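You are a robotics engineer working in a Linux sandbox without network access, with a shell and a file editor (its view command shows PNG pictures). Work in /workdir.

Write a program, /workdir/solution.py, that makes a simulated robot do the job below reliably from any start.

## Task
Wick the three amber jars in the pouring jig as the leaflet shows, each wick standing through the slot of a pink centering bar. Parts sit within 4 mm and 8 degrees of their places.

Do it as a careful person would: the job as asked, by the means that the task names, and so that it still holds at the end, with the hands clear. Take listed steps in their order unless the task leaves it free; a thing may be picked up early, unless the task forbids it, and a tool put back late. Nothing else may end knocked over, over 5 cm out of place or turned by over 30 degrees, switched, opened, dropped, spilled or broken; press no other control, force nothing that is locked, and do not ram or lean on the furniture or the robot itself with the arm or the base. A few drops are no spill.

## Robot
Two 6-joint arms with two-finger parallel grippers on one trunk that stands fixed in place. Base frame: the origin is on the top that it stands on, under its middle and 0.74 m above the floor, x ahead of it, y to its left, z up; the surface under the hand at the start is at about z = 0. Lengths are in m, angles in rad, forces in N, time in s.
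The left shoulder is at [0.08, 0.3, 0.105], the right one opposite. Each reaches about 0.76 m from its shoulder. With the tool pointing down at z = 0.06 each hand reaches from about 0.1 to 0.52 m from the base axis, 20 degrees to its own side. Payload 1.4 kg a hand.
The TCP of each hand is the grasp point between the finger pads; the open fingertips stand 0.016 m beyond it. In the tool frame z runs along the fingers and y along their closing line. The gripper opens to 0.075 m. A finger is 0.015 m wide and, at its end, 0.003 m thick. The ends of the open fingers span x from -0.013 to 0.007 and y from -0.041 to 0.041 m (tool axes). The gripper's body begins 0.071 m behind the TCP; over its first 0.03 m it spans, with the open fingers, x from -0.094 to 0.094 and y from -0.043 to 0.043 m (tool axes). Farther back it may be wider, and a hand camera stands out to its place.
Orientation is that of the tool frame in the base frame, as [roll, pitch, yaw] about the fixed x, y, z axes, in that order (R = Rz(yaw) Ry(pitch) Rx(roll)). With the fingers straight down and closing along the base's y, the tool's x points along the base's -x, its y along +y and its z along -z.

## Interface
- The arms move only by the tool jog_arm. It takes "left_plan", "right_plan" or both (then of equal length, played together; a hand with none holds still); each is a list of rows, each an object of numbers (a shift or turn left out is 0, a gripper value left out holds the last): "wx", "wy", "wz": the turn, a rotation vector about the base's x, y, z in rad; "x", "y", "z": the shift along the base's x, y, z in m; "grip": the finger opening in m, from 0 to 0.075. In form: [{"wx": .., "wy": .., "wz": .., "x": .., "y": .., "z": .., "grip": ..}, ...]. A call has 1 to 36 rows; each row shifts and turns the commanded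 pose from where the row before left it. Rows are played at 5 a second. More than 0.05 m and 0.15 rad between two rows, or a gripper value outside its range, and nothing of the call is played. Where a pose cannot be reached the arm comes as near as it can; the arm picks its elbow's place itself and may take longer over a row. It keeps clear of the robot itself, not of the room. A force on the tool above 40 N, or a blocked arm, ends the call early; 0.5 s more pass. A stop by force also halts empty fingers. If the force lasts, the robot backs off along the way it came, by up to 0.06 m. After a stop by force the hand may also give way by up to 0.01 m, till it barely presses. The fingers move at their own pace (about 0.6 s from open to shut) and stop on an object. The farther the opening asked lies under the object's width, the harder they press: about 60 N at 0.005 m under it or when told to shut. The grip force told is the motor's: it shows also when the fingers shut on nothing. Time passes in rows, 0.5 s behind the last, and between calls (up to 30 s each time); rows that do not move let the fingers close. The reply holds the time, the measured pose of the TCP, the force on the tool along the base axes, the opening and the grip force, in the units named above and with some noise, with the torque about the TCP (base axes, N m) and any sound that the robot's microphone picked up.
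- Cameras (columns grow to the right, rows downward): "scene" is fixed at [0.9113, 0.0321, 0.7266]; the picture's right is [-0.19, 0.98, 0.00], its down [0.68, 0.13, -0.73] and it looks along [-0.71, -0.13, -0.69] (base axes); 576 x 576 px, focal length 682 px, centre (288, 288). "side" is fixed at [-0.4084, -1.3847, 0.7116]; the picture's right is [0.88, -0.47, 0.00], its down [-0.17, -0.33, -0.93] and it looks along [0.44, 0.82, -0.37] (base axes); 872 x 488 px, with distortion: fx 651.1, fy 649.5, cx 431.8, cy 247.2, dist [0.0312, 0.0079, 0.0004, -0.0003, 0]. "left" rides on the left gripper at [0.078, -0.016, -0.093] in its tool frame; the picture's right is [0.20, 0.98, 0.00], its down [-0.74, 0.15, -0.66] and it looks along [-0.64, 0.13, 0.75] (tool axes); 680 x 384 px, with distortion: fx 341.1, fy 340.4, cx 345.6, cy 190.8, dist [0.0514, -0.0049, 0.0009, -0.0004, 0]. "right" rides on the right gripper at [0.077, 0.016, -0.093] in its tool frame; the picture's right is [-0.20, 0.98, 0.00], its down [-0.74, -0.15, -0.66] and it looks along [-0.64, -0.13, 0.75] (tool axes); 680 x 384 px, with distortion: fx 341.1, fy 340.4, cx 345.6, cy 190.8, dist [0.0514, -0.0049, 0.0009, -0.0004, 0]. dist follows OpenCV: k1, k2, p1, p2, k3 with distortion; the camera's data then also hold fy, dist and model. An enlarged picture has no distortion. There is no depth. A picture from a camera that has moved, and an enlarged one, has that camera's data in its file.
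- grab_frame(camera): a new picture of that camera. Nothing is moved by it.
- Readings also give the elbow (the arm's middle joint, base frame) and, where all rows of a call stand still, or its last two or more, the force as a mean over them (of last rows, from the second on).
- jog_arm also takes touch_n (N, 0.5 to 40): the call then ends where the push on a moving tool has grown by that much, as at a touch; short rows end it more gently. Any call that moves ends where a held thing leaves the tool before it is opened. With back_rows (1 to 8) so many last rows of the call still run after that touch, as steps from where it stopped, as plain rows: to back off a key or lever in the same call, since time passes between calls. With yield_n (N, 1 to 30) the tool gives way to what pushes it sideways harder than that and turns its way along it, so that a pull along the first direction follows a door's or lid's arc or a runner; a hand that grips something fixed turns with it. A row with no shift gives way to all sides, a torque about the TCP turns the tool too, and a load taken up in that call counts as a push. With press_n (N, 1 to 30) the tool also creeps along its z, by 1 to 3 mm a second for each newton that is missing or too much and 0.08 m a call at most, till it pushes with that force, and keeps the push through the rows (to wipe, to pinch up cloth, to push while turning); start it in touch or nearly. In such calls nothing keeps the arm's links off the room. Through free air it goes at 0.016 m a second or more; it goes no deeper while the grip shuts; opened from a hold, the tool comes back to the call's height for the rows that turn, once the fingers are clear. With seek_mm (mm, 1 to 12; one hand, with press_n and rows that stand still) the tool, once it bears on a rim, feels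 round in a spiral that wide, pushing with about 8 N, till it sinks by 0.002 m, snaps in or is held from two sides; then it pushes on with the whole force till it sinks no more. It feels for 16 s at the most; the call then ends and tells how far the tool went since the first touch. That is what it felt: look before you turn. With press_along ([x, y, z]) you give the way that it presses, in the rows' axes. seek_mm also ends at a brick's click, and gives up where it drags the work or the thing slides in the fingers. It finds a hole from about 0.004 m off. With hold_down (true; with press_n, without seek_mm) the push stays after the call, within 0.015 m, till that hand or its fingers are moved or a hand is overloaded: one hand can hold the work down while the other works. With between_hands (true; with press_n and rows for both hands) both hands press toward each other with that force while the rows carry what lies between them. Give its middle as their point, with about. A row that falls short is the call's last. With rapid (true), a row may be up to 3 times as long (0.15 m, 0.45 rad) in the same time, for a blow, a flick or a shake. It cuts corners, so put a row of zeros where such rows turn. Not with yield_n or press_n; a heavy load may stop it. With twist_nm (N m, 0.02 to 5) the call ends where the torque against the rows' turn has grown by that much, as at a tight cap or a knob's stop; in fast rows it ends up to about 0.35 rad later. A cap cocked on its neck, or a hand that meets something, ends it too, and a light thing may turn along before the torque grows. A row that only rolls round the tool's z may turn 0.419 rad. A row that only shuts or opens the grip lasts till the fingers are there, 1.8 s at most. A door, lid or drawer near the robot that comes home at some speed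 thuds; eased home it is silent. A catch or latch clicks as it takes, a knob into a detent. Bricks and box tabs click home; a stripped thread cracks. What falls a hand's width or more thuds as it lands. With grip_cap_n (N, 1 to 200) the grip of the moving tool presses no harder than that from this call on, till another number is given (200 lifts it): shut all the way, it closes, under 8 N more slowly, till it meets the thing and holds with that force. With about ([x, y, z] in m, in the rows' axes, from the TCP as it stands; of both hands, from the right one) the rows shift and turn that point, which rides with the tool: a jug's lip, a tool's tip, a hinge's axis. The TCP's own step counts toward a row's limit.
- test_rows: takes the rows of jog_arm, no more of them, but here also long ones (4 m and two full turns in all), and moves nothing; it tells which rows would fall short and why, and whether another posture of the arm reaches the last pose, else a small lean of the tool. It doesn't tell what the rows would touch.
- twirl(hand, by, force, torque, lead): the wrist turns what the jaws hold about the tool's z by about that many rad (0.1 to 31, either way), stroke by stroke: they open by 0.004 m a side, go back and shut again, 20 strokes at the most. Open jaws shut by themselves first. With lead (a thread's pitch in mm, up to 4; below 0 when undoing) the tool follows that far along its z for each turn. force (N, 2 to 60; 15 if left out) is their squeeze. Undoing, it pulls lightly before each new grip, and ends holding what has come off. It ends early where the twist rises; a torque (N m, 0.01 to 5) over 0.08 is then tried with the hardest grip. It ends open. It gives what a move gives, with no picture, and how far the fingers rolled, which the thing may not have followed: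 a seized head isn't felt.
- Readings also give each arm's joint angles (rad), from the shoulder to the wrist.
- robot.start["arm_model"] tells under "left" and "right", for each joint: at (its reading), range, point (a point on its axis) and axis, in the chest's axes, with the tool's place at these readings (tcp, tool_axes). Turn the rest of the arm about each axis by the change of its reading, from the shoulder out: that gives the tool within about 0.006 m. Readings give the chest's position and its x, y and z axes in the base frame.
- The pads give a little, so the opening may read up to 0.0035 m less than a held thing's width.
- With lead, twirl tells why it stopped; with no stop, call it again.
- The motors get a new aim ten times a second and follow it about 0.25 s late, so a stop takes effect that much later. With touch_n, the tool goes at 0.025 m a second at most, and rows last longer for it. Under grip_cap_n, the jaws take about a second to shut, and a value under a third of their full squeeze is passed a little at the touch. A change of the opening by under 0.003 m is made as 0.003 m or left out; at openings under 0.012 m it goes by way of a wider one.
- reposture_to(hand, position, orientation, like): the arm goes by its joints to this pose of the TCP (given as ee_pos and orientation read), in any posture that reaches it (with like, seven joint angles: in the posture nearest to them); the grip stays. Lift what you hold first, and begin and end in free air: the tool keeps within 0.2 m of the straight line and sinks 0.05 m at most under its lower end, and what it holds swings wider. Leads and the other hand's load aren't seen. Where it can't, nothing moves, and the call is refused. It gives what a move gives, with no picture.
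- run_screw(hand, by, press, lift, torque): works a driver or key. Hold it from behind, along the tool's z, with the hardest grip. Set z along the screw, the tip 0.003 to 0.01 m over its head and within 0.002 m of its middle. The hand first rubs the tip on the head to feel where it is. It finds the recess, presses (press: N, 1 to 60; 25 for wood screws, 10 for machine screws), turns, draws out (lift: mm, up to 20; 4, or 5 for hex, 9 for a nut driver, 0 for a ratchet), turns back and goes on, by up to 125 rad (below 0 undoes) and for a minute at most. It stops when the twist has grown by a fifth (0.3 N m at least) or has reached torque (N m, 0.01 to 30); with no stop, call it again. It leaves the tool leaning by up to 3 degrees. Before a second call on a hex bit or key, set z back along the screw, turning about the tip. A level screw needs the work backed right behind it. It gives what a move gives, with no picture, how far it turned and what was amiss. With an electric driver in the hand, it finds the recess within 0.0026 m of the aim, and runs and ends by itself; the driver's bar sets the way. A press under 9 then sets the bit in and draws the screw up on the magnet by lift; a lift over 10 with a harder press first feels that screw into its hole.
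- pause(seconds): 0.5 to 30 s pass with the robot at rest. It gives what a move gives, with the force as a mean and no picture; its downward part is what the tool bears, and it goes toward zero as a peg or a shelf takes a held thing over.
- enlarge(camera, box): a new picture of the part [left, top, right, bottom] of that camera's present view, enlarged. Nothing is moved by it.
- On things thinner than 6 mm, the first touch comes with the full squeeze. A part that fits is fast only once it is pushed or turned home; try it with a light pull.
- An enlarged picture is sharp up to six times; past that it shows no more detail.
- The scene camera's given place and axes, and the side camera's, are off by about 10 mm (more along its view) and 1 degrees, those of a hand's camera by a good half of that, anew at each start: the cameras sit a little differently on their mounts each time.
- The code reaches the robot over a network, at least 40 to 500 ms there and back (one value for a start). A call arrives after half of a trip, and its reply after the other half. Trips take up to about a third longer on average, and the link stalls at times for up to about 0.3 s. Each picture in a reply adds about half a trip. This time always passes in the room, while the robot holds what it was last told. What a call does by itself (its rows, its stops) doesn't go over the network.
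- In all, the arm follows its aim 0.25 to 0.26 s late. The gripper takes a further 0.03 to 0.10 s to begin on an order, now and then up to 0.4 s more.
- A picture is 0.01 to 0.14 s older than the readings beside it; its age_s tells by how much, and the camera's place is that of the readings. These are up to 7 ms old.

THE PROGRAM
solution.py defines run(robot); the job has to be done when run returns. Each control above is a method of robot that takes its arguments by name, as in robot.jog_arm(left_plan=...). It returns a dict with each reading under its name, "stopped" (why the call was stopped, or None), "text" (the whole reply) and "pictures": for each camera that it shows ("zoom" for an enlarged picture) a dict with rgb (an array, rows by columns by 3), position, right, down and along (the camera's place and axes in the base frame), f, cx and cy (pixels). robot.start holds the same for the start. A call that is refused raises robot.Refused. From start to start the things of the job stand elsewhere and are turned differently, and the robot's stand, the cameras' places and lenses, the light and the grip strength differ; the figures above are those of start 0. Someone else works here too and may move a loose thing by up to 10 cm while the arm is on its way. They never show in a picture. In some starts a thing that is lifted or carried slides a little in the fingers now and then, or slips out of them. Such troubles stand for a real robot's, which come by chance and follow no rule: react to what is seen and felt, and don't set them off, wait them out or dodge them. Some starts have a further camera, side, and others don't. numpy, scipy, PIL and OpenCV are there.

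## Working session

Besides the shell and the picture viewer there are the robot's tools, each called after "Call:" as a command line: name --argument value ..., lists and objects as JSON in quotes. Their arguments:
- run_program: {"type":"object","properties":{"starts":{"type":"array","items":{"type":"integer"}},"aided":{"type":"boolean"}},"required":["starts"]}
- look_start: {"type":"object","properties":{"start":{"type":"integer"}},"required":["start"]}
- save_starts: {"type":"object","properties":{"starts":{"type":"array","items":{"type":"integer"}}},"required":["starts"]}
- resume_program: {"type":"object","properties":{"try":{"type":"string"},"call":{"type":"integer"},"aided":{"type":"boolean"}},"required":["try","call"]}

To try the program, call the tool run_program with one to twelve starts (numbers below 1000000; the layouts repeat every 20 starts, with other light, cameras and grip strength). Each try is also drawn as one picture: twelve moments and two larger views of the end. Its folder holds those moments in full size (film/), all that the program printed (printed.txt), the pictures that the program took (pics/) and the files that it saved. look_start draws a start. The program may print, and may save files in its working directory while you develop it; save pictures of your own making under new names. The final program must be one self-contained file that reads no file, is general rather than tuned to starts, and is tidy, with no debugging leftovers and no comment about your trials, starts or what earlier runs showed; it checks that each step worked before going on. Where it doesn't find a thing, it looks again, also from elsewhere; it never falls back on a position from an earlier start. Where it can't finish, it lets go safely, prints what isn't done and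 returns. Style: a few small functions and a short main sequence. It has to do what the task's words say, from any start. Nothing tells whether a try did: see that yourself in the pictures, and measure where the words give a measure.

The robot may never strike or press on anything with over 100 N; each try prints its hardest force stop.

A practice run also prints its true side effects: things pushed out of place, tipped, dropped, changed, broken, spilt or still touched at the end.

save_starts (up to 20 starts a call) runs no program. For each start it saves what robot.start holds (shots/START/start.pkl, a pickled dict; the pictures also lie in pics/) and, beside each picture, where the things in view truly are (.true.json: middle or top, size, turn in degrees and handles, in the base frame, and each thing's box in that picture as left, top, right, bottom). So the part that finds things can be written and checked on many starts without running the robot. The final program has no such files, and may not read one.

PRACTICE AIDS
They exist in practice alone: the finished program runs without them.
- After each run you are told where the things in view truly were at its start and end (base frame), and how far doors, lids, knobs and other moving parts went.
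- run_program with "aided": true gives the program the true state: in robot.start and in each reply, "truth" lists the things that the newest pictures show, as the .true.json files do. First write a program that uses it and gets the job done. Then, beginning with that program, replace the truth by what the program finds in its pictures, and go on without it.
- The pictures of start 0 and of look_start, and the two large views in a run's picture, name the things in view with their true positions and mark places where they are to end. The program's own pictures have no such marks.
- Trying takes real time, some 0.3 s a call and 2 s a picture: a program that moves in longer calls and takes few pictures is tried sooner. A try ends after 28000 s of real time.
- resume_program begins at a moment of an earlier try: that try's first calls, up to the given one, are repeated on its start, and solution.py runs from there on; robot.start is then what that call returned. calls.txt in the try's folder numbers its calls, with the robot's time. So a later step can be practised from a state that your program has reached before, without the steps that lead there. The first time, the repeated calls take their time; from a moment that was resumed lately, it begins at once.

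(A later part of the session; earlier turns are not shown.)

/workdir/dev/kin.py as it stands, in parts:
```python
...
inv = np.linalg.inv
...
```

View /workdir/view/a.png

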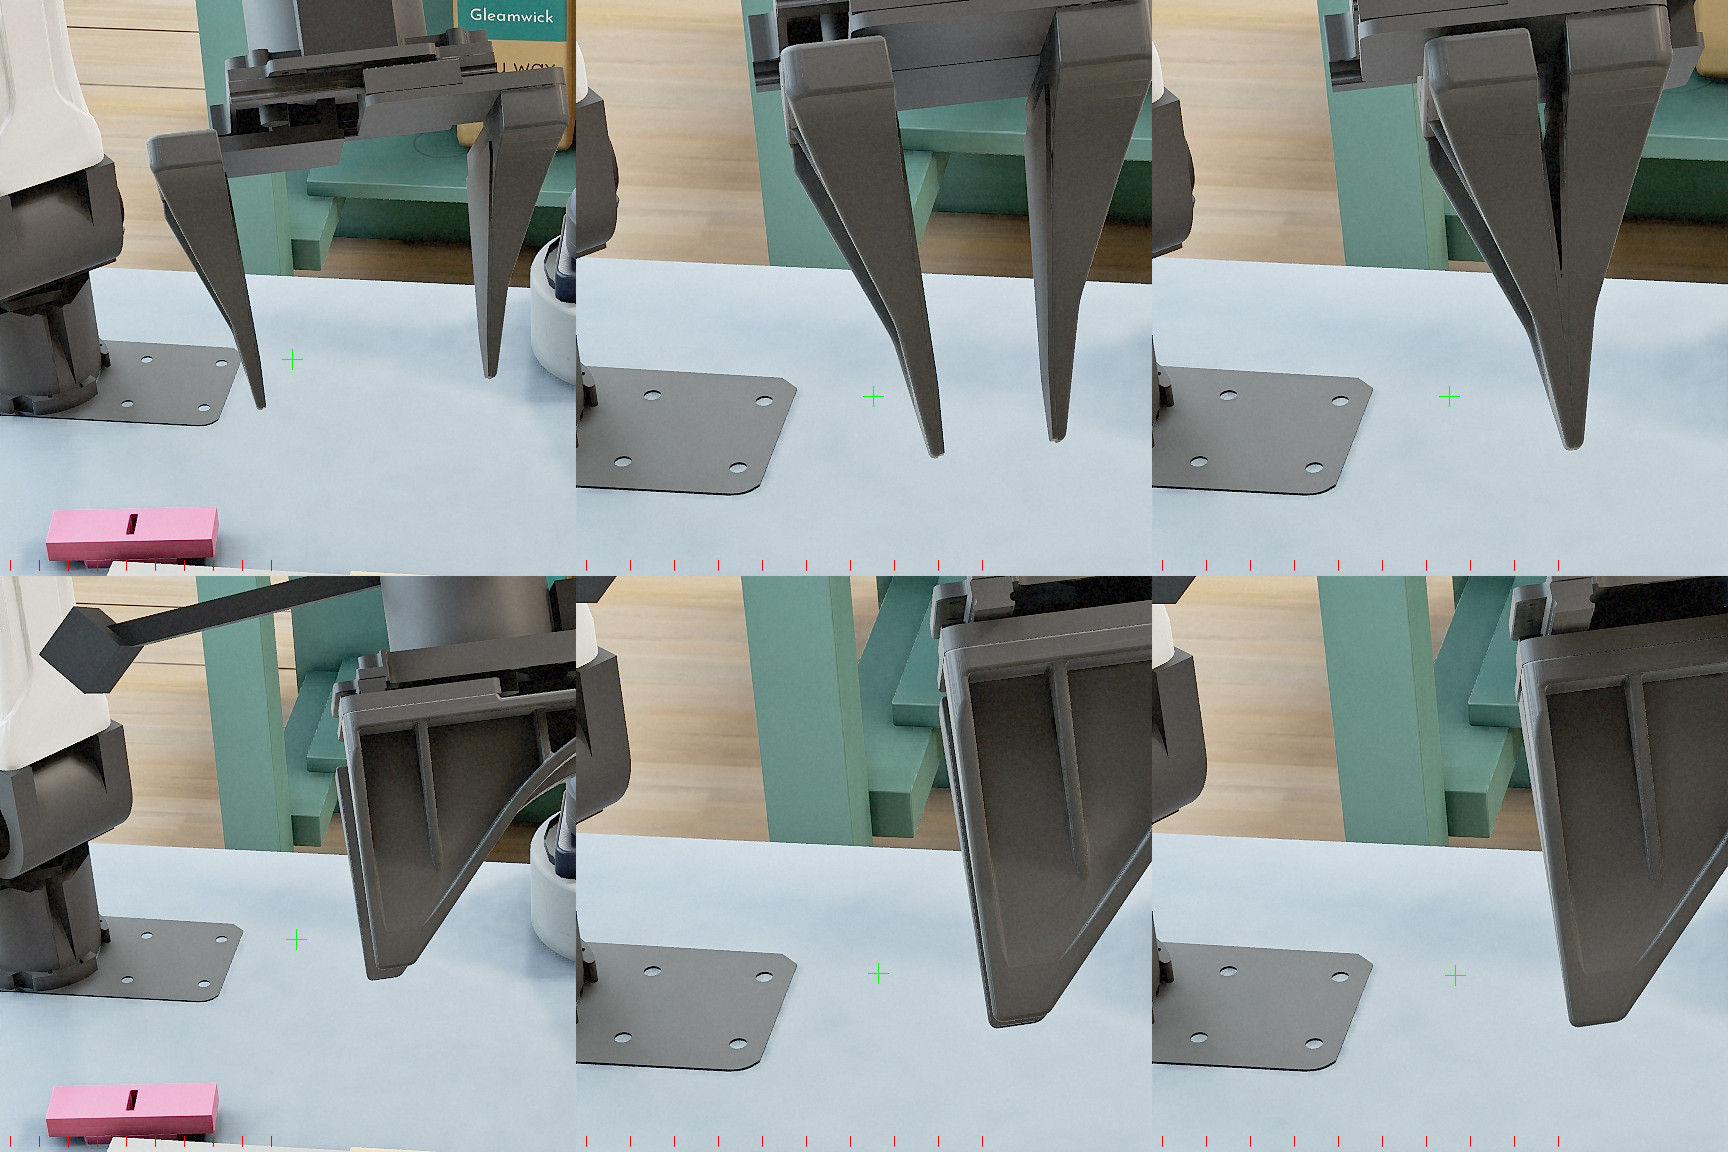

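```bash
cd /workdir
python3 -c "
import pickle,cv2,numpy as np
o=[]
for i,f in [(0,'runs/004_start9/log.pkl'),(3,'runs/004_start9/log.pkl'),(33,'runs/004_start9/log.pkl'),(2,'runs/004_start2/log.pkl')]:
    e=pickle.load(open(f,'rb'))['log'][i]
    im=cv2.imdecode(e['pic']['png'],1)
    if i==0: im=im[130:514]
    hsv=cv2.cvtColor(cv2.GaussianBlur(im,(0,0),0.7).astype(np.float32)/255,cv2.COLOR_BGR2HSV)
    h=np.clip(((hsv[...,0]+60)%360)/130*255,0,255).astype(np.uint8)
    r=np.hstack([cv2.resize(x,(500,282)) for x in [im,cv2.applyColorMap(h,cv2.COLORMAP_TURBO),cv2.applyColorMap((hsv[...,1]*255).astype(np.uint8),cv2.COLORMAP_TURBO)]])
    o.append(r)
cv2.imwrite('view/a.png',np.vstack(o))
"
```

```text
(no output)
```

View /workdir/view/a.png

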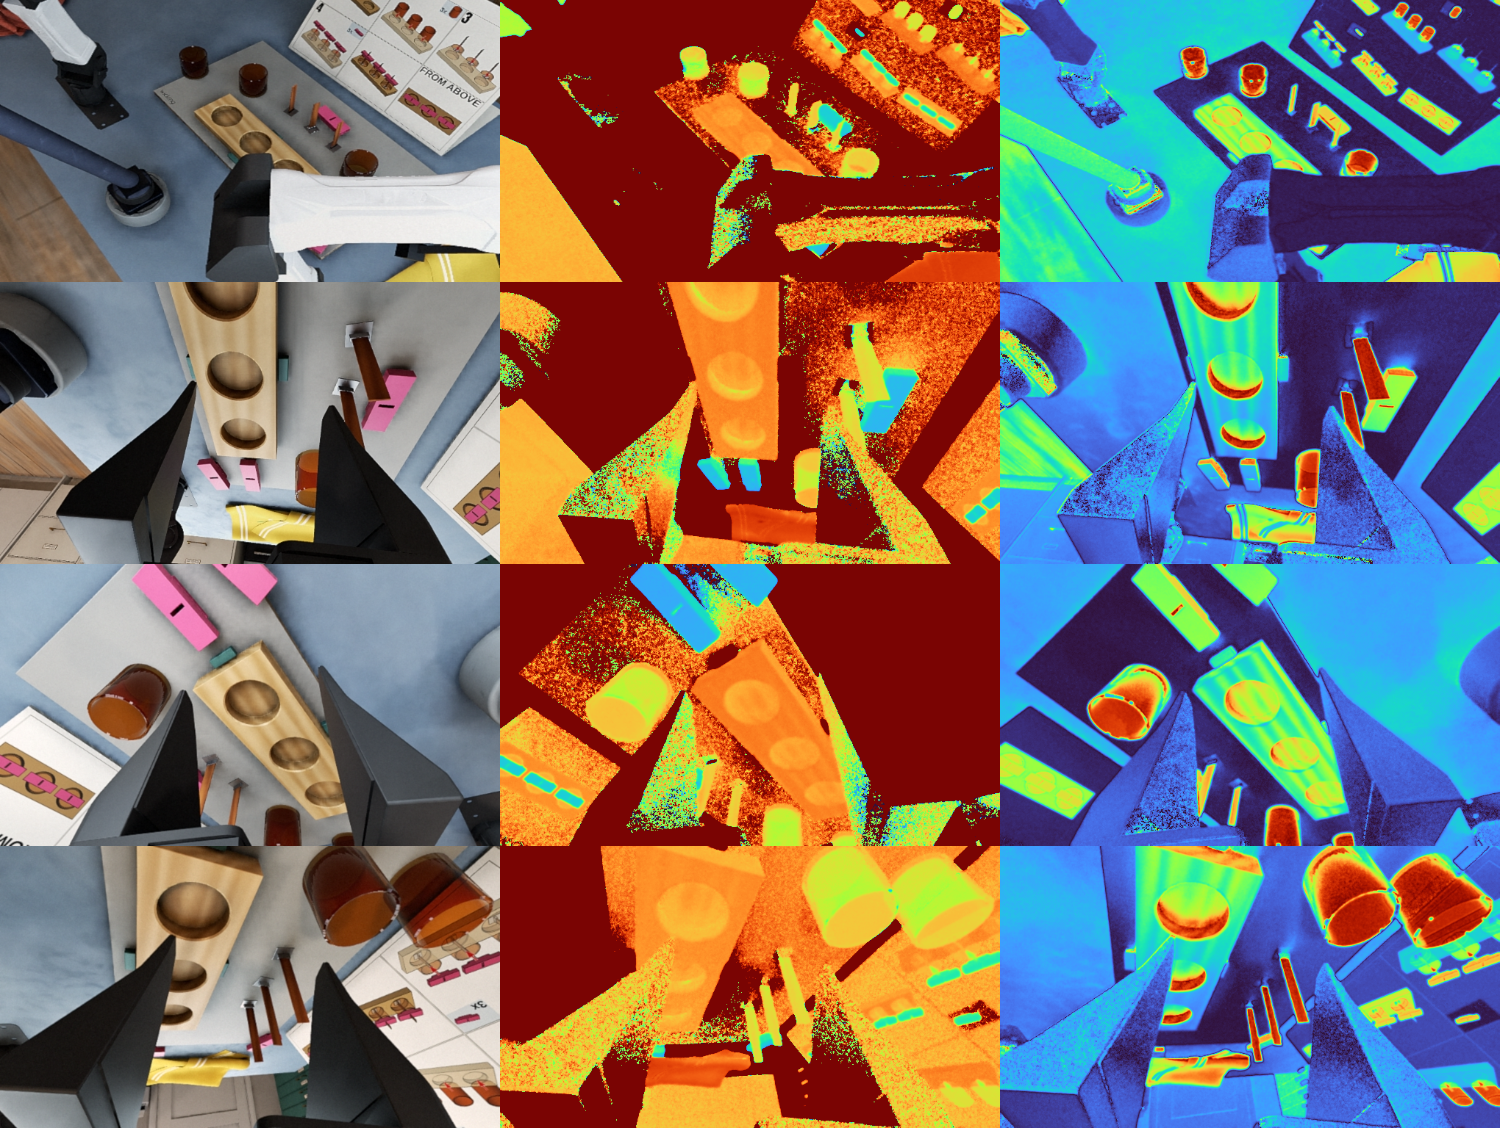

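```bash
cd /workdir; mkdir -p src; cat > src/a_geometry.py <<'EOF'
import itertools

import cv2
import numpy as np
from numpy.linalg import inv, norm
from scipy.spatial import ConvexHull
from scipy.spatial.transform import Rotation

MM, DEG = 0.001, np.pi / 180
X, Y, Z = np.eye(3)


# ---------------------------------------------------------------- poses

def rot(vector):
    return cv2.Rodrigues(np.array(vector, float))[0]


def rotvec(R):
    return Rotation.from_matrix(R[:3, :3]).as_rotvec()


def pose(place=(0, 0, 0), R=np.eye(3)):
    T = np.eye(4)
    T[:3, :3], T[:3, 3] = R, place
    return T


def from_twist(twist):
    return pose(twist[:3], rot(twist[3:]))


def to_twist(T):
    return np.r_[T[:3, 3], rotvec(T)]


def apply(T, points):
    return np.asarray(points) @ T[:3, :3].T + T[:3, 3]


def shifted(T, shift):
    return pose(T[:3, 3] + shift, T[:3, :3])


def unit(v):
    return v / (norm(v, axis=-1, keepdims=True) + 1e-12)


def spread(mm, degrees):
    """Covariance of a twist from its standard deviations."""
    return np.diag(np.r_[np.ones(3) * mm * MM, np.ones(3) * degrees * DEG] ** 2)


EOF
cat > src/b_shapes.py <<'EOF'
# ---------------------------------------------------------------- shapes (mm)

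SHARP, ROUND, HOLE = range(3)


class Shape:
    """Convex solids of one colour, with points along their edges.

    An edge row holds: point, tangent, the normals of its two faces, kind.
    """

    def __init__(self, colour, solids, spacing=2.0, holes=()):
        self.colour = colour
        self.corners = [np.array(solid, float) * MM for solid in solids]
        self.planes, rows = [], list(holes)
        for corners in self.corners:
            hull = ConvexHull(corners)
            self.planes.append(np.unique(hull.equations.round(6), axis=0))
            for i, k in itertools.product(range(len(hull.simplices)), range(3)):
                j = hull.neighbors[i, k]
                n1, n2 = hull.equations[[i, j], :3]
                if i < j and n1 @ n2 < 1 - 1e-6:
                    a, b = corners[np.delete(hull.simplices[i], k)] / MM
                    rows += edge(a, b, n1, n2, ROUND if n1 @ n2 > 0.9 else SHARP, spacing)
        self.edges = np.array(rows)


def edge(a, b, n1, n2, kind, spacing):
    a, b = np.array(a, float), np.array(b, float)
    count = max(1, round(norm(b - a) / spacing))
    return [np.r_[(a + (b - a) * (i + 0.5) / count) * MM, unit(b - a), n1, n2, kind] for i in range(count)]


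def box(xs, ys, zs):
    return list(itertools.product(xs, ys, zs))


def ring(radius, z, count=60):
    return [(radius * np.cos(a), radius * np.sin(a), z) for a in np.arange(count) * 2 * np.pi / count]


def mouth(x, radius, z, chamfer):
    """The edges of a round, chamfered hole in a top face."""
    rows = []
    for out in np.array(ring(1, 0)):
        along, slope = np.cross(Z, out), unit(Z - out)
        rows.append(np.r_[(x * X + radius * out + (z - chamfer) * Z) * MM, along, slope, -out, HOLE])
        rows.append(np.r_[(x * X + (radius + chamfer) * out + z * Z) * MM, along, Z, slope, ROUND])
    return rows


def slot(half_x, half_y, z):
    """The edges of an oblong hole in a face that looks along the sign of z."""
    corners = [np.array([sx * half_x, sy * half_y, z]) for sx, sy in ((1, 1), (-1, 1), (-1, -1), (1, -1))]
    return [row for a, b in zip(corners, corners[1:] + corners[:1])
            for row in edge(a, b, np.sign(z) * Z, -unit((a + b) * (X + Y)), HOLE, 1.0)]


POCKETS = (-85, 0, 85)
JIG = Shape('wood', [box((-135, 135), (-42, 42), (0, 22))], 3.0,
            [row for x in POCKETS for row in mouth(x, 29, 22, 1.5)])
BOARD = Shape('grey', [box((-250, 250), (-65, 215), (-12, 0))], 8.0)
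JAR = Shape('amber', [ring(28, -30) + ring(28, 30)], 3.0)
WICK = Shape('wick', [box((-1, 1), (-6, 6), (-38, 46))], 1.5)
FOOT = Shape('steel', [box((-11, 11), (-11, 11), (-46, -45))], 1.5)
BOSS = [(x, np.clip(y, -12, 12), z) for x, y, z in ring(24, -2) + ring(24, -6) + ring(22, -8) if abs(y) < 14]
BAR = Shape('pink', [box((-38, 38), (-12, 12), (-2, 8)), BOSS], 2.0, slot(2, 7, 8))


EOF
cat > src/c_vision.py <<'EOF'
# ---------------------------------------------------------------- vision

class Body:
    """Something with a pose. With a covariance the pose may be fitted; with a parent it rides on that."""

    def __init__(self, T, shape=None, cov=None, parent=None):
        self.shape, self.parent = shape, parent
        self.expect(T, cov)

    def expect(self, T, cov):
        self.local, self.prior, self.cov = T, T, cov

    @property
    def T(self):
        return self.local if self.parent is None else self.parent.T @ self.local

    def chain(self):
        return [self] + (self.parent.chain() if self.parent else [])


def ramp(value, low, high):
    return np.clip((value - low) / (high - low), 0, 1)


def colour_map(rgb, colour):
    """How well each pixel fits a named colour, from 0 to 1."""
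    hue, sat, value = cv2.split(cv2.cvtColor(rgb, cv2.COLOR_RGB2HSV))
    hue = (hue + 90) % 360 - 90
    sat = sat * value / (value + 0.03)
    if colour == 'pink':
        return ramp(hue, -65, -50) * ramp(hue, 0, -8) * ramp(sat, 0.15, 0.3)
    if colour == 'amber':
        return ramp(hue, -15, -5) * ramp(hue, 37, 29) * ramp(sat, 0.3, 0.6)
    if colour == 'wick':
        return ramp(hue, 3, 12) * ramp(hue, 38, 31) * ramp(sat, 0.3, 0.55)
    if colour == 'wood':
        return ramp(hue, 22, 30) * ramp(hue, 60, 50) * ramp(sat, 0.15, 0.35)
    if colour == 'black':
        return ramp(value, 0.6, 0.2) * ramp(sat * value, 0.15, 0.08)
    return ramp(sat, 0.3, 0.12) * ramp(value, 0.1, 0.25)


class View(Body):
    """A picture without distortion, with the pose of its camera and what may block its sight."""

    def __init__(self, picture, T, cov=None, parent=None, blockers=()):
        super().__init__(T, None, cov, parent)
        self.focal = np.array([picture['f'], picture.get('fy', picture['f'])])
        self.centre = np.array([picture['cx'], picture['cy']]) - 0.5
        rgb = np.asarray(picture['rgb'], np.float32) / 255
        if 'dist' in picture:
            K = np.array([[self.focal[0], 0, self.centre[0]], [0, self.focal[1], self.centre[1]], [0, 0, 1]])
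            rgb = cv2.undistort(rgb, K, np.array(picture['dist'], float))
        self.rgb = cv2.GaussianBlur(rgb, (0, 0), 0.6)
        self.size = np.array(rgb.shape[1::-1])
        self.blockers, self.layers = list(blockers), {}

    def project(self, points):
        local = apply(inv(self.T), points)
        depth = np.maximum(local[..., 2], 1e-3)
        return local[..., :2] / depth[..., None] * self.focal + self.centre, depth

    def rays(self, pixels):
        flat = (pixels - self.centre) / self.focal
        return unit(np.concatenate([flat, np.ones_like(flat[..., :1])], -1) @ self.T[:3, :3].T)

    def inside(self, pixels, margin=5):
        return np.all((pixels > margin) & (pixels < self.size - 1 - margin), axis=-1)

    def sample(self, colour, pixels, blur=0):
        """Red, green, blue and the fit to the colour at a table of pixels."""
        level = max(0, round(np.log2(max(blur, 0.1)) + 1))
        if (colour, level) not in self.layers:
            layer = np.dstack([np.sqrt(self.rgb + 0.02), colour_map(self.rgb, colour)])
            self.layers[colour, level] = cv2.GaussianBlur(layer, (0, 0), 2.0 ** (level - 1)) if level else layer
        return cv2.remap(self.layers[colour, level], pixels.astype(np.float32), None, cv2.INTER_LINEAR,
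                         borderMode=cv2.BORDER_REPLICATE)


def first_hit(origin, rays, body, grow=0.0):
    """How far each ray runs before it enters the body."""
    back = inv(body.T)
    origin, rays = apply(back, origin), rays @ back[:3, :3].T
    nearest = np.full(len(rays), np.inf)
    for planes in body.shape.planes:
        rate = rays @ planes[:, :3].T
        run = (grow - planes[:, :3] @ origin - planes[:, 3]) / np.where(np.abs(rate) < 1e-9, 1e-9, rate)
        enter, leave = np.where(rate < 0, run, 0).max(1), np.where(rate >= 0, run, np.inf).min(1)
        nearest = np.where(enter < leave, np.minimum(nearest, enter), nearest)
    return nearest


class Contour:
    """The edges of a thing that a view should show, and the colour steps found near them."""

    def __init__(self, view, thing, others):
        self.view, self.thing = view, thing
        rows, T, eye = thing.shape.edges, thing.T, view.T[:3, 3]
        points, kind = apply(T, rows[:, :3]), rows[:, 12]
        tangent, n1, n2 = (rows[:, i:i + 3] @ T[:3, :3].T for i in (3, 6, 9))
        rays = unit(points - eye)
        front1, front2 = np.sum(n1 * rays, 1) < 0, np.sum(n2 * rays, 1) < 0
        pixels, depth = view.project(points)
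        keep = np.where(kind == ROUND, front1 != front2, np.where(kind == HOLE, front1, front1 | front2))
        keep = np.flatnonzero(keep & view.inside(pixels) & (depth > 0.02) & (norm(np.cross(tangent, rays), axis=1) > 0.2))
        distance = norm(points - eye, axis=1)
        keep = keep[first_hit(eye, rays[keep], thing) > distance[keep] - 0.004]
        self.possible = len(keep)
        for other in [*others, *view.blockers]:
            if other is not thing and len(keep):
                keep = keep[first_hit(eye, rays[keep], other, MM) > distance[keep] - 0.002]
        out = unit(np.cross(tangent[keep], rays[keep]))
        out *= np.sign(np.sum(out * (n1 + n2)[keep], 1))[:, None]
        self.local, self.pixels = rows[keep, :3], pixels[keep]
        self.scale = view.focal[0] / depth[keep]
        along = view.project(points[keep] + 1e-4 * tangent[keep])[0] - self.pixels
        self.normal = unit(along[:, ::-1] * (1, -1))
        self.normal *= np.sign(np.sum(self.normal * (view.project(points[keep] + 1e-4 * out)[0] - self.pixels), 1))[:, None]
        beside = unit(points[keep] + 0.5 * MM * out - eye)
        self.outline = np.isinf(first_hit(eye, beside, thing))
        self.hole = kind[keep] == HOLE

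    def scan(self, span):
        """Finds the colour steps within span (m) of each edge point, and weighs them."""
        self.span = np.maximum(span * self.scale, 2.5)
        step = self.span / 12
        offsets = step[:, None] * np.arange(-18, 19)
        across = self.pixels[:, None] + offsets[..., None] * self.normal[:, None]
        along = self.normal[:, None, ::-1] * (1, -1) * np.maximum(step, 1.2)[:, None, None]
        profile = np.mean([self.view.sample(self.thing.shape.colour, across + k * along, np.median(step))
                           for k in (-1, 0, 1)], 0)
        slope = (profile[:, 4:, :3] - profile[:, :-4, :3])[:, 3:-3]
        light = slope.mean(2)
        strength = np.sqrt(light ** 2 + 3 * np.sum((slope - light[..., None]) ** 2, 2))
        before, here, after = strength[:, :-2], strength[:, 1:-1], strength[:, 2:]
        peak = (here >= before) & (here > after)
        self.found = offsets[:, 6:-6] + step[:, None] * peak * (after - before) / (4 * here - 2 * before - 2 * after + 1e-9)
        inner, outer = profile[:, :-12, 3], profile[:, 12:, 3]
        fits = np.where(self.outline[:, None], 0.15 + 0.35 * inner + 0.5 * np.clip(inner - outer, 0, 1), 0.1 + 0.4 * inner)
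        fits = np.where(self.hole[:, None], 0.1 + 0.7 * (light[:, 1:-1] < 0), fits)
        self.weight = peak * fits * here ** 2 / (here ** 2 + 0.04 ** 2) * np.sqrt(here / (here.max(1, keepdims=True) + 1e-9))

    def match(self, width):
        """Per edge point: the miss in pixels, its trust, and how the miss grows as the point moves."""
        points = apply(self.thing.T, self.local)
        pixels, depth = self.view.project(points)
        misses = self.found - np.sum((pixels - self.pixels) * self.normal, 1)[:, None]
        likely = self.weight * np.exp(-0.5 * (misses / (width * self.span[:, None])) ** 2)
        rows, best = np.arange(len(points)), likely.argmax(1)
        gain = self.normal * self.view.focal
        gain = np.c_[gain, -np.sum(gain * (pixels - self.view.centre) / self.view.focal, 1)] / depth[:, None]
        return misses[rows, best], likely[rows, best], points, gain @ self.view.T[:3, :3].T


def contours(pairs, others):
    return [c for c in (Contour(view, thing, others) for view, thing in pairs) if len(c.local) > 3]


def refine(bodies, pairs, others, spans):
    """Moves the bodies till each (view, thing) pair's edges lie on the picture's. Returns the pictures' information."""
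    size = 6 * len(bodies)
    information = np.zeros((size, size))
    for span in spans:
        seen = contours(pairs, others)
        for contour in seen:
            contour.scan(span * MM)
        for width in (0.6, 0.45, 0.33, 0.25):
            information, pull = np.zeros((size, size)), np.zeros(size)
            for contour in seen:
                miss, trust, points, gain = contour.match(width)
                J = np.zeros((len(miss), size))
                for i, body in enumerate(bodies):
                    sign = (body in contour.thing.chain()) - (body in contour.view.chain())
                    R, origin = body.T[:3, :3], body.T[:3, 3]
                    J[:, 6 * i:6 * i + 6] = sign * np.c_[gain @ R, np.cross(points - origin, gain) @ R]
                noise = 1.0 + (0.3 * MM * contour.scale) ** 2 + (0.2 * contour.span) ** 2
                weight = trust / (trust + 0.15) / noise
                information += J.T @ (J * weight[:, None])
                pull += J.T @ (miss * weight)
            stiffness = information.copy()
            for i, body in enumerate(bodies):
                part, hold = slice(6 * i, 6 * i + 6), inv(body.cov)
                stiffness[part, part] += hold
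                pull[part] -= hold @ to_twist(inv(body.prior) @ body.local)
            for body, twist in zip(bodies, np.linalg.solve(stiffness, pull).reshape(-1, 6)):
                body.local = body.local @ from_twist(twist)
    return information


def search(body, pairs, others, spans, tries=600):
    """Draws poses of one body about its prior and homes in on the one whose outlines part the colours best."""
    rng, cov = np.random.default_rng(0), body.cov
    for span in spans:
        twists = rng.multivariate_normal(np.zeros(6), cov, tries, method='cholesky')
        twists[0] = 0
        turns = Rotation.from_rotvec(twists[:, 3:]).as_matrix()
        off = twists + to_twist(inv(body.prior) @ body.local)
        scores, count = np.zeros(tries), 1
        for c in contours(pairs, others):
            pick = np.flatnonzero(c.outline)[::max(1, c.outline.sum() // 120)]
            if not len(pick):
                continue
            points = apply(inv(body.T) @ c.thing.T, c.local[pick])
            if body in c.thing.chain():
                points = points @ turns.transpose(0, 2, 1) + twists[:, None, :3]
            else:
                points = (points - twists[:, None, :3]) @ turns
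            pixels = c.view.project(apply(body.T, points))[0]
            reach = max(span * MM * np.median(c.scale), 1.5)
            inner, outer = (c.view.sample(c.thing.shape.colour, pixels + k * reach * c.normal[pick], 0.6 * reach)[..., 3]
                            for k in (-1, 1))
            scores += np.sum((inner - outer) * c.view.inside(pixels, 0), 1)
            count += len(pick)
        scores = scores / count - 0.004 * np.sum(off @ inv(body.cov) * off, 1)
        best = twists[np.argsort(-scores)[:tries // 25]]
        body.local = body.local @ from_twist(best[:5].mean(0))
        cov = np.cov(best.T) + 0.15 * cov


def agreement(pairs, others):
    """How well the pictures bear out the outlines (0 to 1), and the share of the edges that is in sight."""
    trusts, shown, possible = [[0.0]], 0, 1
    for view, thing in pairs:
        c = Contour(view, thing, others)
        shown, possible = shown + len(c.local), possible + c.possible
        if len(c.local) > 3:
            c.scan(2 * MM)
            trusts.append(c.match(0.3)[1][c.outline | c.hole])
    return np.concatenate(trusts).mean(), shown / possible


EOF
cat > dev/tools.py <<'EOF'
import glob, pickle, json, sys, os
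def load_src(upto='z'):
    code = ''.join(open(f).read() for f in sorted(glob.glob('/workdir/src/*.py')) if os.path.basename(f)[0] <= upto)
    open('/tmp/_lib.py', 'w').write(code)
    return compile(code, '/tmp/_lib.py', 'exec')
import numpy as np, cv2
np.set_printoptions(precision=2, suppress=True, linewidth=200)
def unpack(p):
    p = dict(p)
    if 'png' in p: p['rgb'] = cv2.imdecode(p['png'], 1)[:, :, ::-1]
    return p
def cam_pose(p):
    from scipy.spatial.transform import Rotation
    T = np.eye(4); T[:3, :3] = Rotation.from_matrix(np.column_stack([p['right'], p['down'], p['along']])).as_matrix(); T[:3, 3] = p['position']
    return T
def truth(i):
    T = {}
    for f in glob.glob(f'/workdir/shots/{i}/pics/*.true.json'):
        for t in json.load(open(f))['things']: T[(t['name'], tuple(t['centre']))] = t
    return list(T.values())
def draw(view, conts, k=1, crop=None):
    im = np.ascontiguousarray((np.clip(view.rgb, 0, 1) ** 0.8 * 255).astype(np.uint8)[:, :, ::-1])
    im = cv2.resize(im, None, fx=k, fy=k, interpolation=cv2.INTER_CUBIC)
    for c in conts:
        for p, o in zip(c.pixels, c.outline):
            q = np.round(((p + 0.5) * k - 0.5) * 16).astype(int)
            cv2.circle(im, (int(q[0]), int(q[1])), 10, (0, 255, 0) if o else (255, 255, 0), -1, cv2.LINE_AA, 4)
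    return im
def tile(ims, n, path='/workdir/view/a.png', size=None):
    if size: 
        out = []
        for i in ims:
            s = min(size[0] / i.shape[1], size[1] / i.shape[0]); j = cv2.resize(i, None, fx=s, fy=s, interpolation=cv2.INTER_AREA)
            o = np.zeros((size[1], size[0], 3), np.uint8); o[:j.shape[0], :j.shape[1]] = j[:size[1], :size[0]]; out.append(o)
        ims = out
    ims = list(ims)
    while len(ims) % n: ims.append(np.zeros_like(ims[0]))
    cv2.imwrite(path, np.vstack([np.hstack(ims[i:i + n]) for i in range(0, len(ims), n)]))
EOF
cat > dev/t1.py <<'EOF'
from tools import *
exec(load_src('c'))
import time
ims=[]
for i in range(20):
    s=pickle.load(open(f'../shots/{i}/start.pkl','rb')); p=s['pictures']['scene']
    j=[t for t in truth(i) if t['name']=='pouring jig'][0]['centre']
    Tj=pose([j[0],j[1],0.012],rot([0,0,-np.pi/2]))
    jig,board=Body(Tj,JIG),Body(Tj,BOARD)
    v=View(p,cam_pose(p),spread(10,1))
    t=time.time()
    search(v,[(v,jig)],[],[15,10,6,4,3])
    a=to_twist(inv(v.prior)@v.local)
    refine([v],[(v,jig),(v,board)],[jig],[8,4,2])
    b=to_twist(inv(v.prior)@v.local)
    print(i,b[:3]*1000,b[3:]/DEG,np.array(agreement([(v,jig)],[])),np.array(agreement([(v,board)],[jig])),'%.2f'%(time.time()-t))
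    if i in(5,7): 
        u=v.project(Tj[:3,3])[0].astype(int)*3
        ims.append(draw(v,contours([(v,jig),(v,board)],[jig]),3)[u[1]-300:u[1]+300,u[0]-400:u[0]+400])
tile(ims,2)
EOF
cd dev; python3 t1.py
```

```text
0 [ 2.32 -6.46 -1.91] [-0.52  0.1  -0.2 ] [0.4 1. ] [0.34 0.86] 0.19
1 [ -1.9    1.08 -18.06] [-0.45  1.6  -0.15] [0.53 1.  ] [0.19 0.88] 0.17
2 [ 4.85 -6.63 -4.61] [ 0.24  1.41 -0.83] [0.54 1.  ] [0.27 1.  ] 0.16
3 [2.03 0.63 6.24] [-0.25 -0.93 -0.87] [0.51 1.  ] [0.28 1.  ] 0.17
4 [3.43 9.17 1.66] [ 0.51 -0.58 -0.29] [0.53 1.  ] [0.3 1. ] 0.14
5 [ -6.61   0.53 -27.01] [ 0.43  0.78 -0.02] [0.51 1.  ] [0.21 1.  ] 0.18
6 [ 6.79  1.01 13.17] [-0.71 -0.14 -0.34] [0.45 1.  ] [0.16 1.  ] 0.17
7 [-4.54  7.7  18.18] [-0.94  0.17  0.18] [0.55 1.  ] [0.28 0.86] 0.17
8 [11.52  8.06 -5.69] [-0.28 -0.82 -0.49] [0.46 1.  ] [0.25 1.  ] 0.18
9 [-2.9   4.14 -0.59] [-0.31  0.4  -0.26] [0.55 1.  ] [0.31 1.  ] 0.17
10 [-3.62  1.76 17.31] [-0.14 -0.31 -0.6 ] [0.49 1.  ] [0.3  0.86] 0.16
11 [-2.6  -2.92  8.72] [-0.99 -1.47  0.06] [0.47 1.  ] [0.29 1.  ] 0.16
12 [ 1.79 -1.62  4.55] [-0.52 -0.27  1.48] [0.48 1.  ] [0.15 0.86] 0.15
13 [ 3.49 -4.56 -0.48] [-0.17  1.05  0.87] [0.4 1. ] [0.26 0.86] 0.15
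14 [-11.8   -4.48 -15.53] [-0.28 -0.98 -1.01] [0.41 1.  ] [0.4 1. ] 0.15
15 [-6.09 -2.61 -3.34] [-0.97 -0.1  -0.25] [0.48 1.  ] [0.28 1.  ] 0.15
16 [-8.45 -1.45  1.27] [ 0.58 -0.32 -0.27] [0.48 1.  ] [0.37 0.86] 0.16
17 [ 1.71  7.64 -1.55] [-0.04 -0.76 -0.13] [0.5 1. ] [0.24 1.  ] 0.15
18 [-0.1  -1.21 -0.67] [-0.11 -0.01 -0.23] [0.48 1.  ] [0.37 1.  ] 0.15
19 [-0.24  0.46 10.28] [0.54 0.42 0.25] [0.57 1.  ] [0.32 1.  ] 0.15
```

View /workdir/view/a.png

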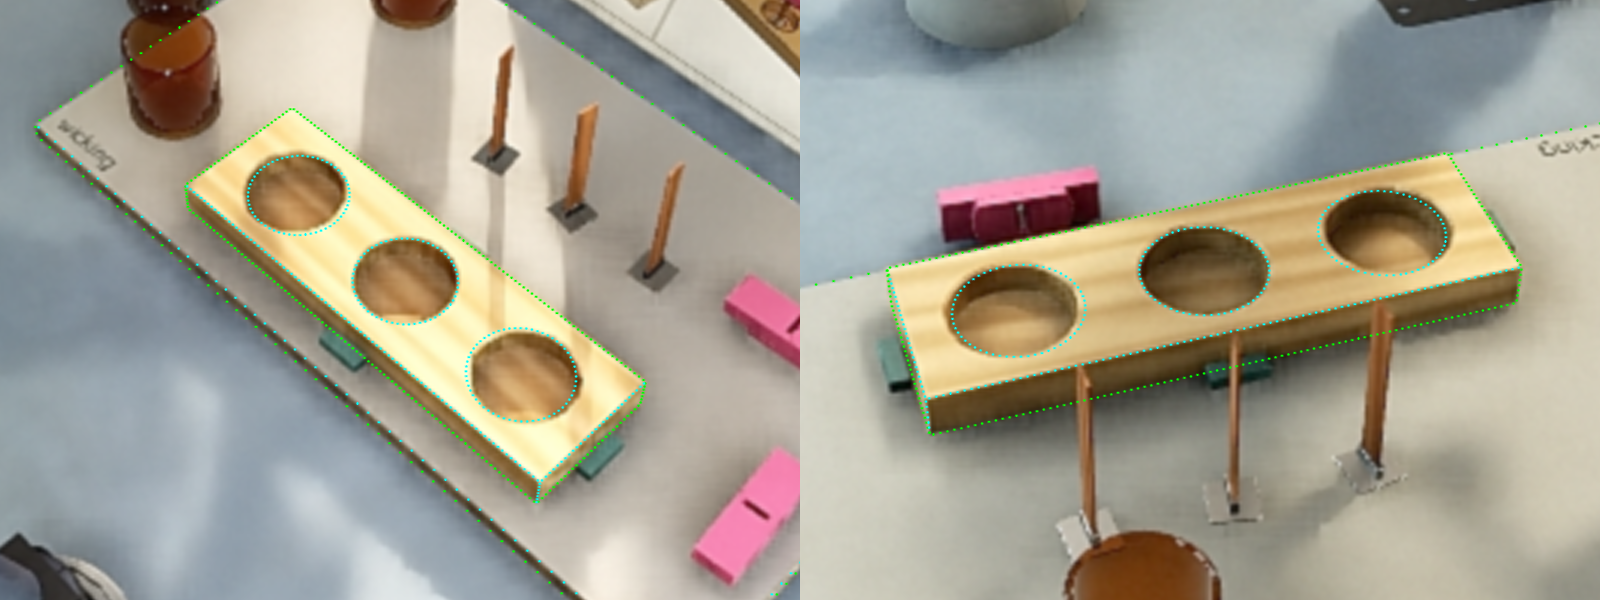

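```bash
cd /workdir/dev; cat > t2.py <<'EOF'
from tools import *
exec(load_src('c'))
from scipy.optimize import minimize
def loadpic(f):
    p=json.load(open(f+'.json')); p['rgb']=cv2.imread(f+'.png')[:,:,::-1]
    for k in('position','right','down','along'): p[k]=np.array(p[k])
    return p
def rectify(v,T,xs,ys,k):
    gx,gy=np.meshgrid(np.arange(xs[0],xs[1],1/k),np.arange(ys[0],ys[1],1/k))
    P=apply(T,np.dstack([gx,gy,0*gx])*MM)
    uv=v.project(P)[0].astype(np.float32)
    im=(np.clip(cv2.remap(v.rgb,uv,None,cv2.INTER_CUBIC),0,1)**0.7*255).astype(np.uint8)[:,:,::-1].copy()
    for x in range(int(np.ceil(xs[0]/5))*5,int(xs[1]),5):
        for y in range(int(np.ceil(ys[0]/5))*5,int(ys[1]),5):
            cv2.circle(im,(int((x-xs[0])*k),int((y-ys[0])*k)),2 if x%10==0 and y%10==0 else 1,(0,255,0) if x and y else (255,255,0),-1)
    return im
def cost(pairs,others):
    c=0;n=0
    for k in contours(pairs,others):
        k.scan(1.5*MM); m,t,_,_=k.match(0.25); c+=t.sum(); n+=len(t)
    return c/n
D={}
for s in (5,7):
    d=f'../runs/002_start{s}/pics/'
    ps=[loadpic(d+'000_scene')]+[loadpic(d+'%03d_zoom'%i) for i in range(1,11)]
    cam=Body(cam_pose(ps[0]),None,spread(10,1))
    vs=[View(p,np.eye(4),parent=cam) for p in ps]
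    Tj=pose([0.28,0.03,0.012],rot([0,0,-np.pi/2]))
    jig,board=Body(Tj,JIG),Body(Tj,BOARD)
    search(cam,[(vs[0],jig)],[],[15,10,6,4,3])
    D[s]=(cam,vs,jig,board)
def jigshape(p): return Shape('wood', [box((-135, 135), (-42, 42), (0, 22))], 3.0,[row for x in (-p[0],0,p[0]) for row in mouth(x, p[1], 22, p[2])])
for sp in (87,88,89):
  for r in (28.5,29,29.5,30):
    o=[]
    for ch in (1,1.5,2,2.5):
        t=0
        for s,(cam,vs,jig,board) in D.items():
            jig.shape=jigshape([sp,r,ch])
            if ch==1 : refine([cam],[(vs[0],board),(vs[10],jig)],[jig],[4,2,1])
            t+=cost([(vs[10],jig)],[])
        o.append(t*50)
    if sp==88 or r==29: print(sp,r,np.array(o))
ims=[]
for s,(cam,vs,jig,board) in D.items():
    jig.shape=jigshape([88,29,1.5]); refine([cam],[(vs[0],board),(vs[10],jig)],[jig],[4,2,1])
cam,vs,jig,board=D[7]
# bar on side in start 7
def show(v,b): return draw(v,contours([(v,b)],[]),1)
b=Body(pose([0.191,-0.033,0.012],rot([0,0,-94*DEG])@rot([np.pi/2,0,0])),BAR,spread(2,2))
refine([b],[(vs[6],b)],[jig],[3,2,1]); print(to_twist(inv(b.prior)@b.local)*1000)
ims.append(rectify(vs[6],b.T@pose([0,0,-0.008]),(-28,28),(-14,14),14))
ims.append(rectify(vs[6],b.T@pose([0,0.012,0],rot([np.pi/2,0,0])),(-28,28),(-14,14),14))
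ims.append(rectify(vs[6],jig.T@pose([0.088,0,0.022]),(-42,42),(-42,0),9.3))
cam,vs,jig,board=D[5]
b=Body(pose([0.412,-0.138,0.02],rot([0,0,93*DEG])),BAR,spread(2,2))
refine([b],[(vs[9],b)],[jig],[3,2,1]); print(to_twist(inv(b.prior)@b.local)*1000)
ims.append(rectify(vs[9],b.T@pose([0,0,0.008]),(-28,28),(-14,14),14))
w=Body(pose([0.395,0.065,0.058],rot([0,0,-82*DEG])),WICK,spread([2,2,0.01],[.01,.01,2])); f=Body(np.eye(4),FOOT,parent=w)
refine([w],[(vs[2],w),(vs[2],f)],[],[3,2,1]); print(to_twist(inv(w.prior)@w.local)*1000)
ims.append(rectify(vs[2],w.T@pose([0.001,0,0],rot([0,np.pi/2,0])),(-50,50),(-25,25),7.8))
ims.append(draw(vs[2],contours([(vs[2],w),(vs[2],f)],[]),3)[1150:1650,400:1100])
tile(ims,2,size=(784,392))
EOF
python3 t2.py
```

```text
87 29 [47.13 47.56 45.61 42.8 ]
88 28.5 [53.81 53.61 48.62 43.66]
88 29 [52.91 53.53 49.14 43.82]
88 29.5 [41.91 42.19 44.09 43.99]
88 30 [37.68 35.12 35.2  37.19]
89 29 [47.77 48.88 46.93 43.41]
[  0.67   1.71  -2.51  -6.14 -15.54 -12.36]
[-0.85  1.05  1.52  0.24  1.79 -7.94]
[-0.02  0.08 -0.    0.01 -0.02 -5.69]
```

View /workdir/view/a.png

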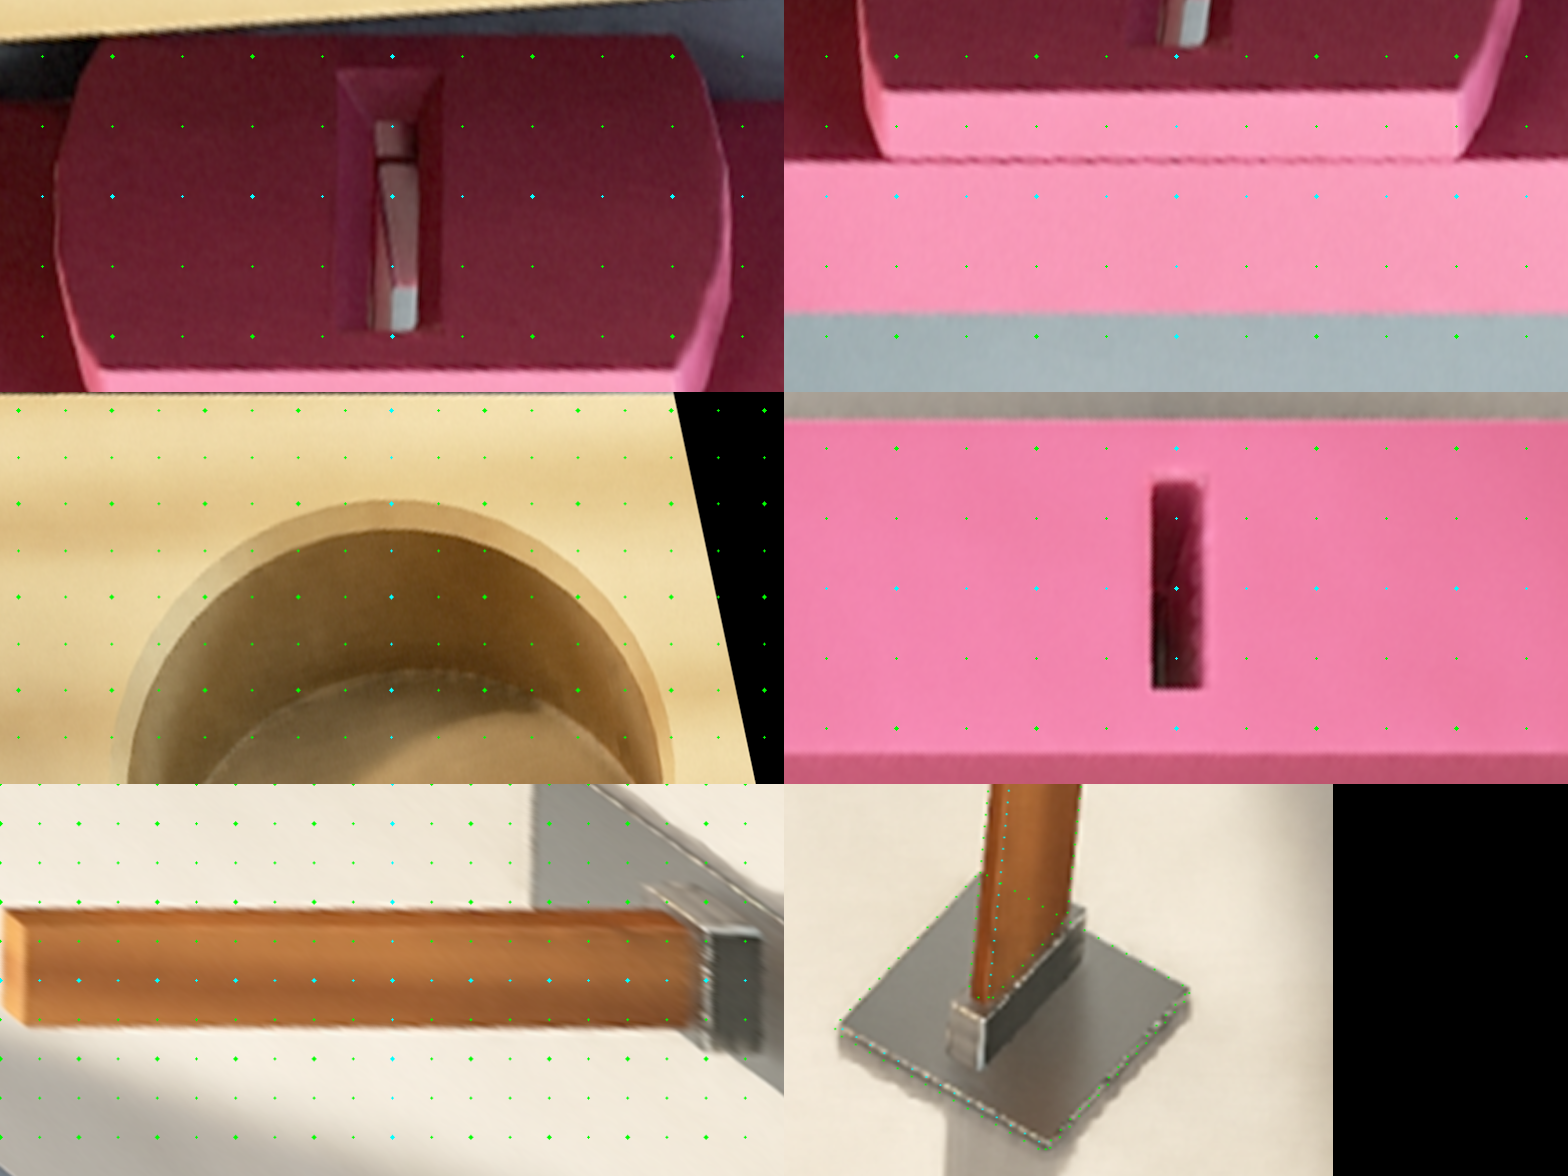

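```bash
cd /workdir; python3 - <<'EOF'
s=open('src/b_shapes.py').read()
s=s.replace("POCKETS = (-85, 0, 85)","POCKETS = (-88, 0, 88)").replace("mouth(x, 29, 22, 1.5)","mouth(x, 28.7, 22, 1.6)")
s=s.replace("box((-1, 1), (-6, 6), (-38, 46))","box((-0.9, 0.9), (-6.35, 6.35), (-39, 46))")
s=s.replace("ring(24, -2) + ring(24, -6) + ring(22, -8) if abs(y) < 14]","ring(24.4, -3) + ring(24, -8) if abs(y) < 12.5]")
s=s.replace("(-12, 12), (-2, 8)), BOSS], 2.0, slot(2, 7, 8))","(-12, 12), (-3, 8)), BOSS], 2.0, slot(1.8, 7.4, 8))")
open('src/b_shapes.py','w').write(s)
EOF
cd dev; cat > t3.py <<'EOF'
from tools import *
exec(load_src('c'))
def read_pose(r, side):
    return pose(r[side + '_ee_pos'], Rotation.from_euler('xyz', r[side + '_orientation']).as_matrix())
def fshape(p,sg):
    # levels: z, near x, far x, near thickness, far thickness
    L=np.array(p).reshape(-1,5)
    lv=lambda l:[(l[1],0,l[0]),(l[2],0,l[0]),(l[1]-0.5,sg*l[3],l[0]),(l[2],sg*l[4],l[0])]
    return Shape('black',[lv(L[i])+lv(L[i+1]) for i in range(len(L)-1)],1.5)
P=np.array([16,7,-6,2.5,2.5, -16,7,-32,7,7, -50,7,-59,17,17.])
G=[]
for run in ('004_start2','004_start9'):
    D=pickle.load(open(f'../runs/{run}/log.pkl','rb'))
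    for h in ('left','right'):
        es=[e for e in D['log'] if e['cam']==h and e['tag']=='grip']
        G.append([(unpack(e['pic']),inv(read_pose(e['read'],h))@cam_pose(e['pic']),e['read'][h+'_finger_gap']) for e in es])
for i in range(0,20):
    s=pickle.load(open(f'../shots/{i}/start.pkl','rb'))
    for h in ('left','right'):
        G.append([(s['pictures'][h],inv(read_pose(s,h))@cam_pose(s['pictures'][h]),0.075)])
S={sg:fshape(P,sg) for sg in(1,-1)}
groups=[]
for g in G:
    cam=Body(g[0][1],None,spread(5,0.6)); pairs=[]
    for p,M,gap in g:
        fs=[Body(pose([0,sg*gap/2,0]),S[sg]) for sg in(1,-1)]
        for f,sg in zip(fs,(1,-1)): f.sg=sg
        v=View(p,np.eye(4),parent=cam,blockers=fs)
        pairs+=[(v,f) for f in fs]
    search(cam,pairs,[],[4,3,2,1,1]); refine([cam],pairs,[],[2,1])
    groups.append((cam,pairs))
    if len(g)>1: print(to_twist(cam.prior@inv(cam.prior))[:0],(cam.T[:3,3]-cam.prior[:3,3])*1000,to_twist(inv(cam.prior)@cam.T)[3:]/DEG,agreement(pairs,[]))
def mats(pairs):
    cs=contours(pairs,[])
    for c in cs: c.scan(1*MM)
    return cs
def setP(P):
    S={sg:fshape(P,sg) for sg in(1,-1)}
    for cam,pairs in groups:
        for v,f in pairs: f.shape=S[f.sg]
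ims=[draw(v,contours([(v,f) for f in v.blockers],[])) for v in [groups[0][1][0][0],groups[0][1][6][0],groups[3][1][2][0],groups[3][1][10][0]]]
tile(ims,2)
D=np.array([np.r_[(c.T[:3,3]-c.prior[:3,3])*1000,to_twist(inv(c.prior)@c.T)[3:]/DEG] for c,_ in groups[4:]])
print(D[::2].mean(0),D[1::2].mean(0),D.std(0))
EOF
python3 t3.py
```

```text
[] [-13.72   5.01  -5.01] [ 5.26 -0.24  0.08] (np.float64(0.4885762992980104), 0.9494539781591264)
[] [-13.96  -2.13  -1.77] [ 5.12 -0.1  -0.97] (np.float64(0.44633240413108766), 0.9474740715958515)
[] [ -4.53  -1.83 -13.85] [ 5.38 -0.44 -0.18] (np.float64(0.4815949129523439), 0.9503219871205152)
[] [ -3.82   1.1  -14.92] [ 5.96 -0.41  0.01] (np.float64(0.4297338393357378), 0.9506976744186046)
[-9.3   0.46 -4.18  4.5   0.4  -0.28] [-7.7  -2.93 -2.67  4.17  0.25  0.04] [4.88 3.91 5.96 0.37 0.33 0.41]
```

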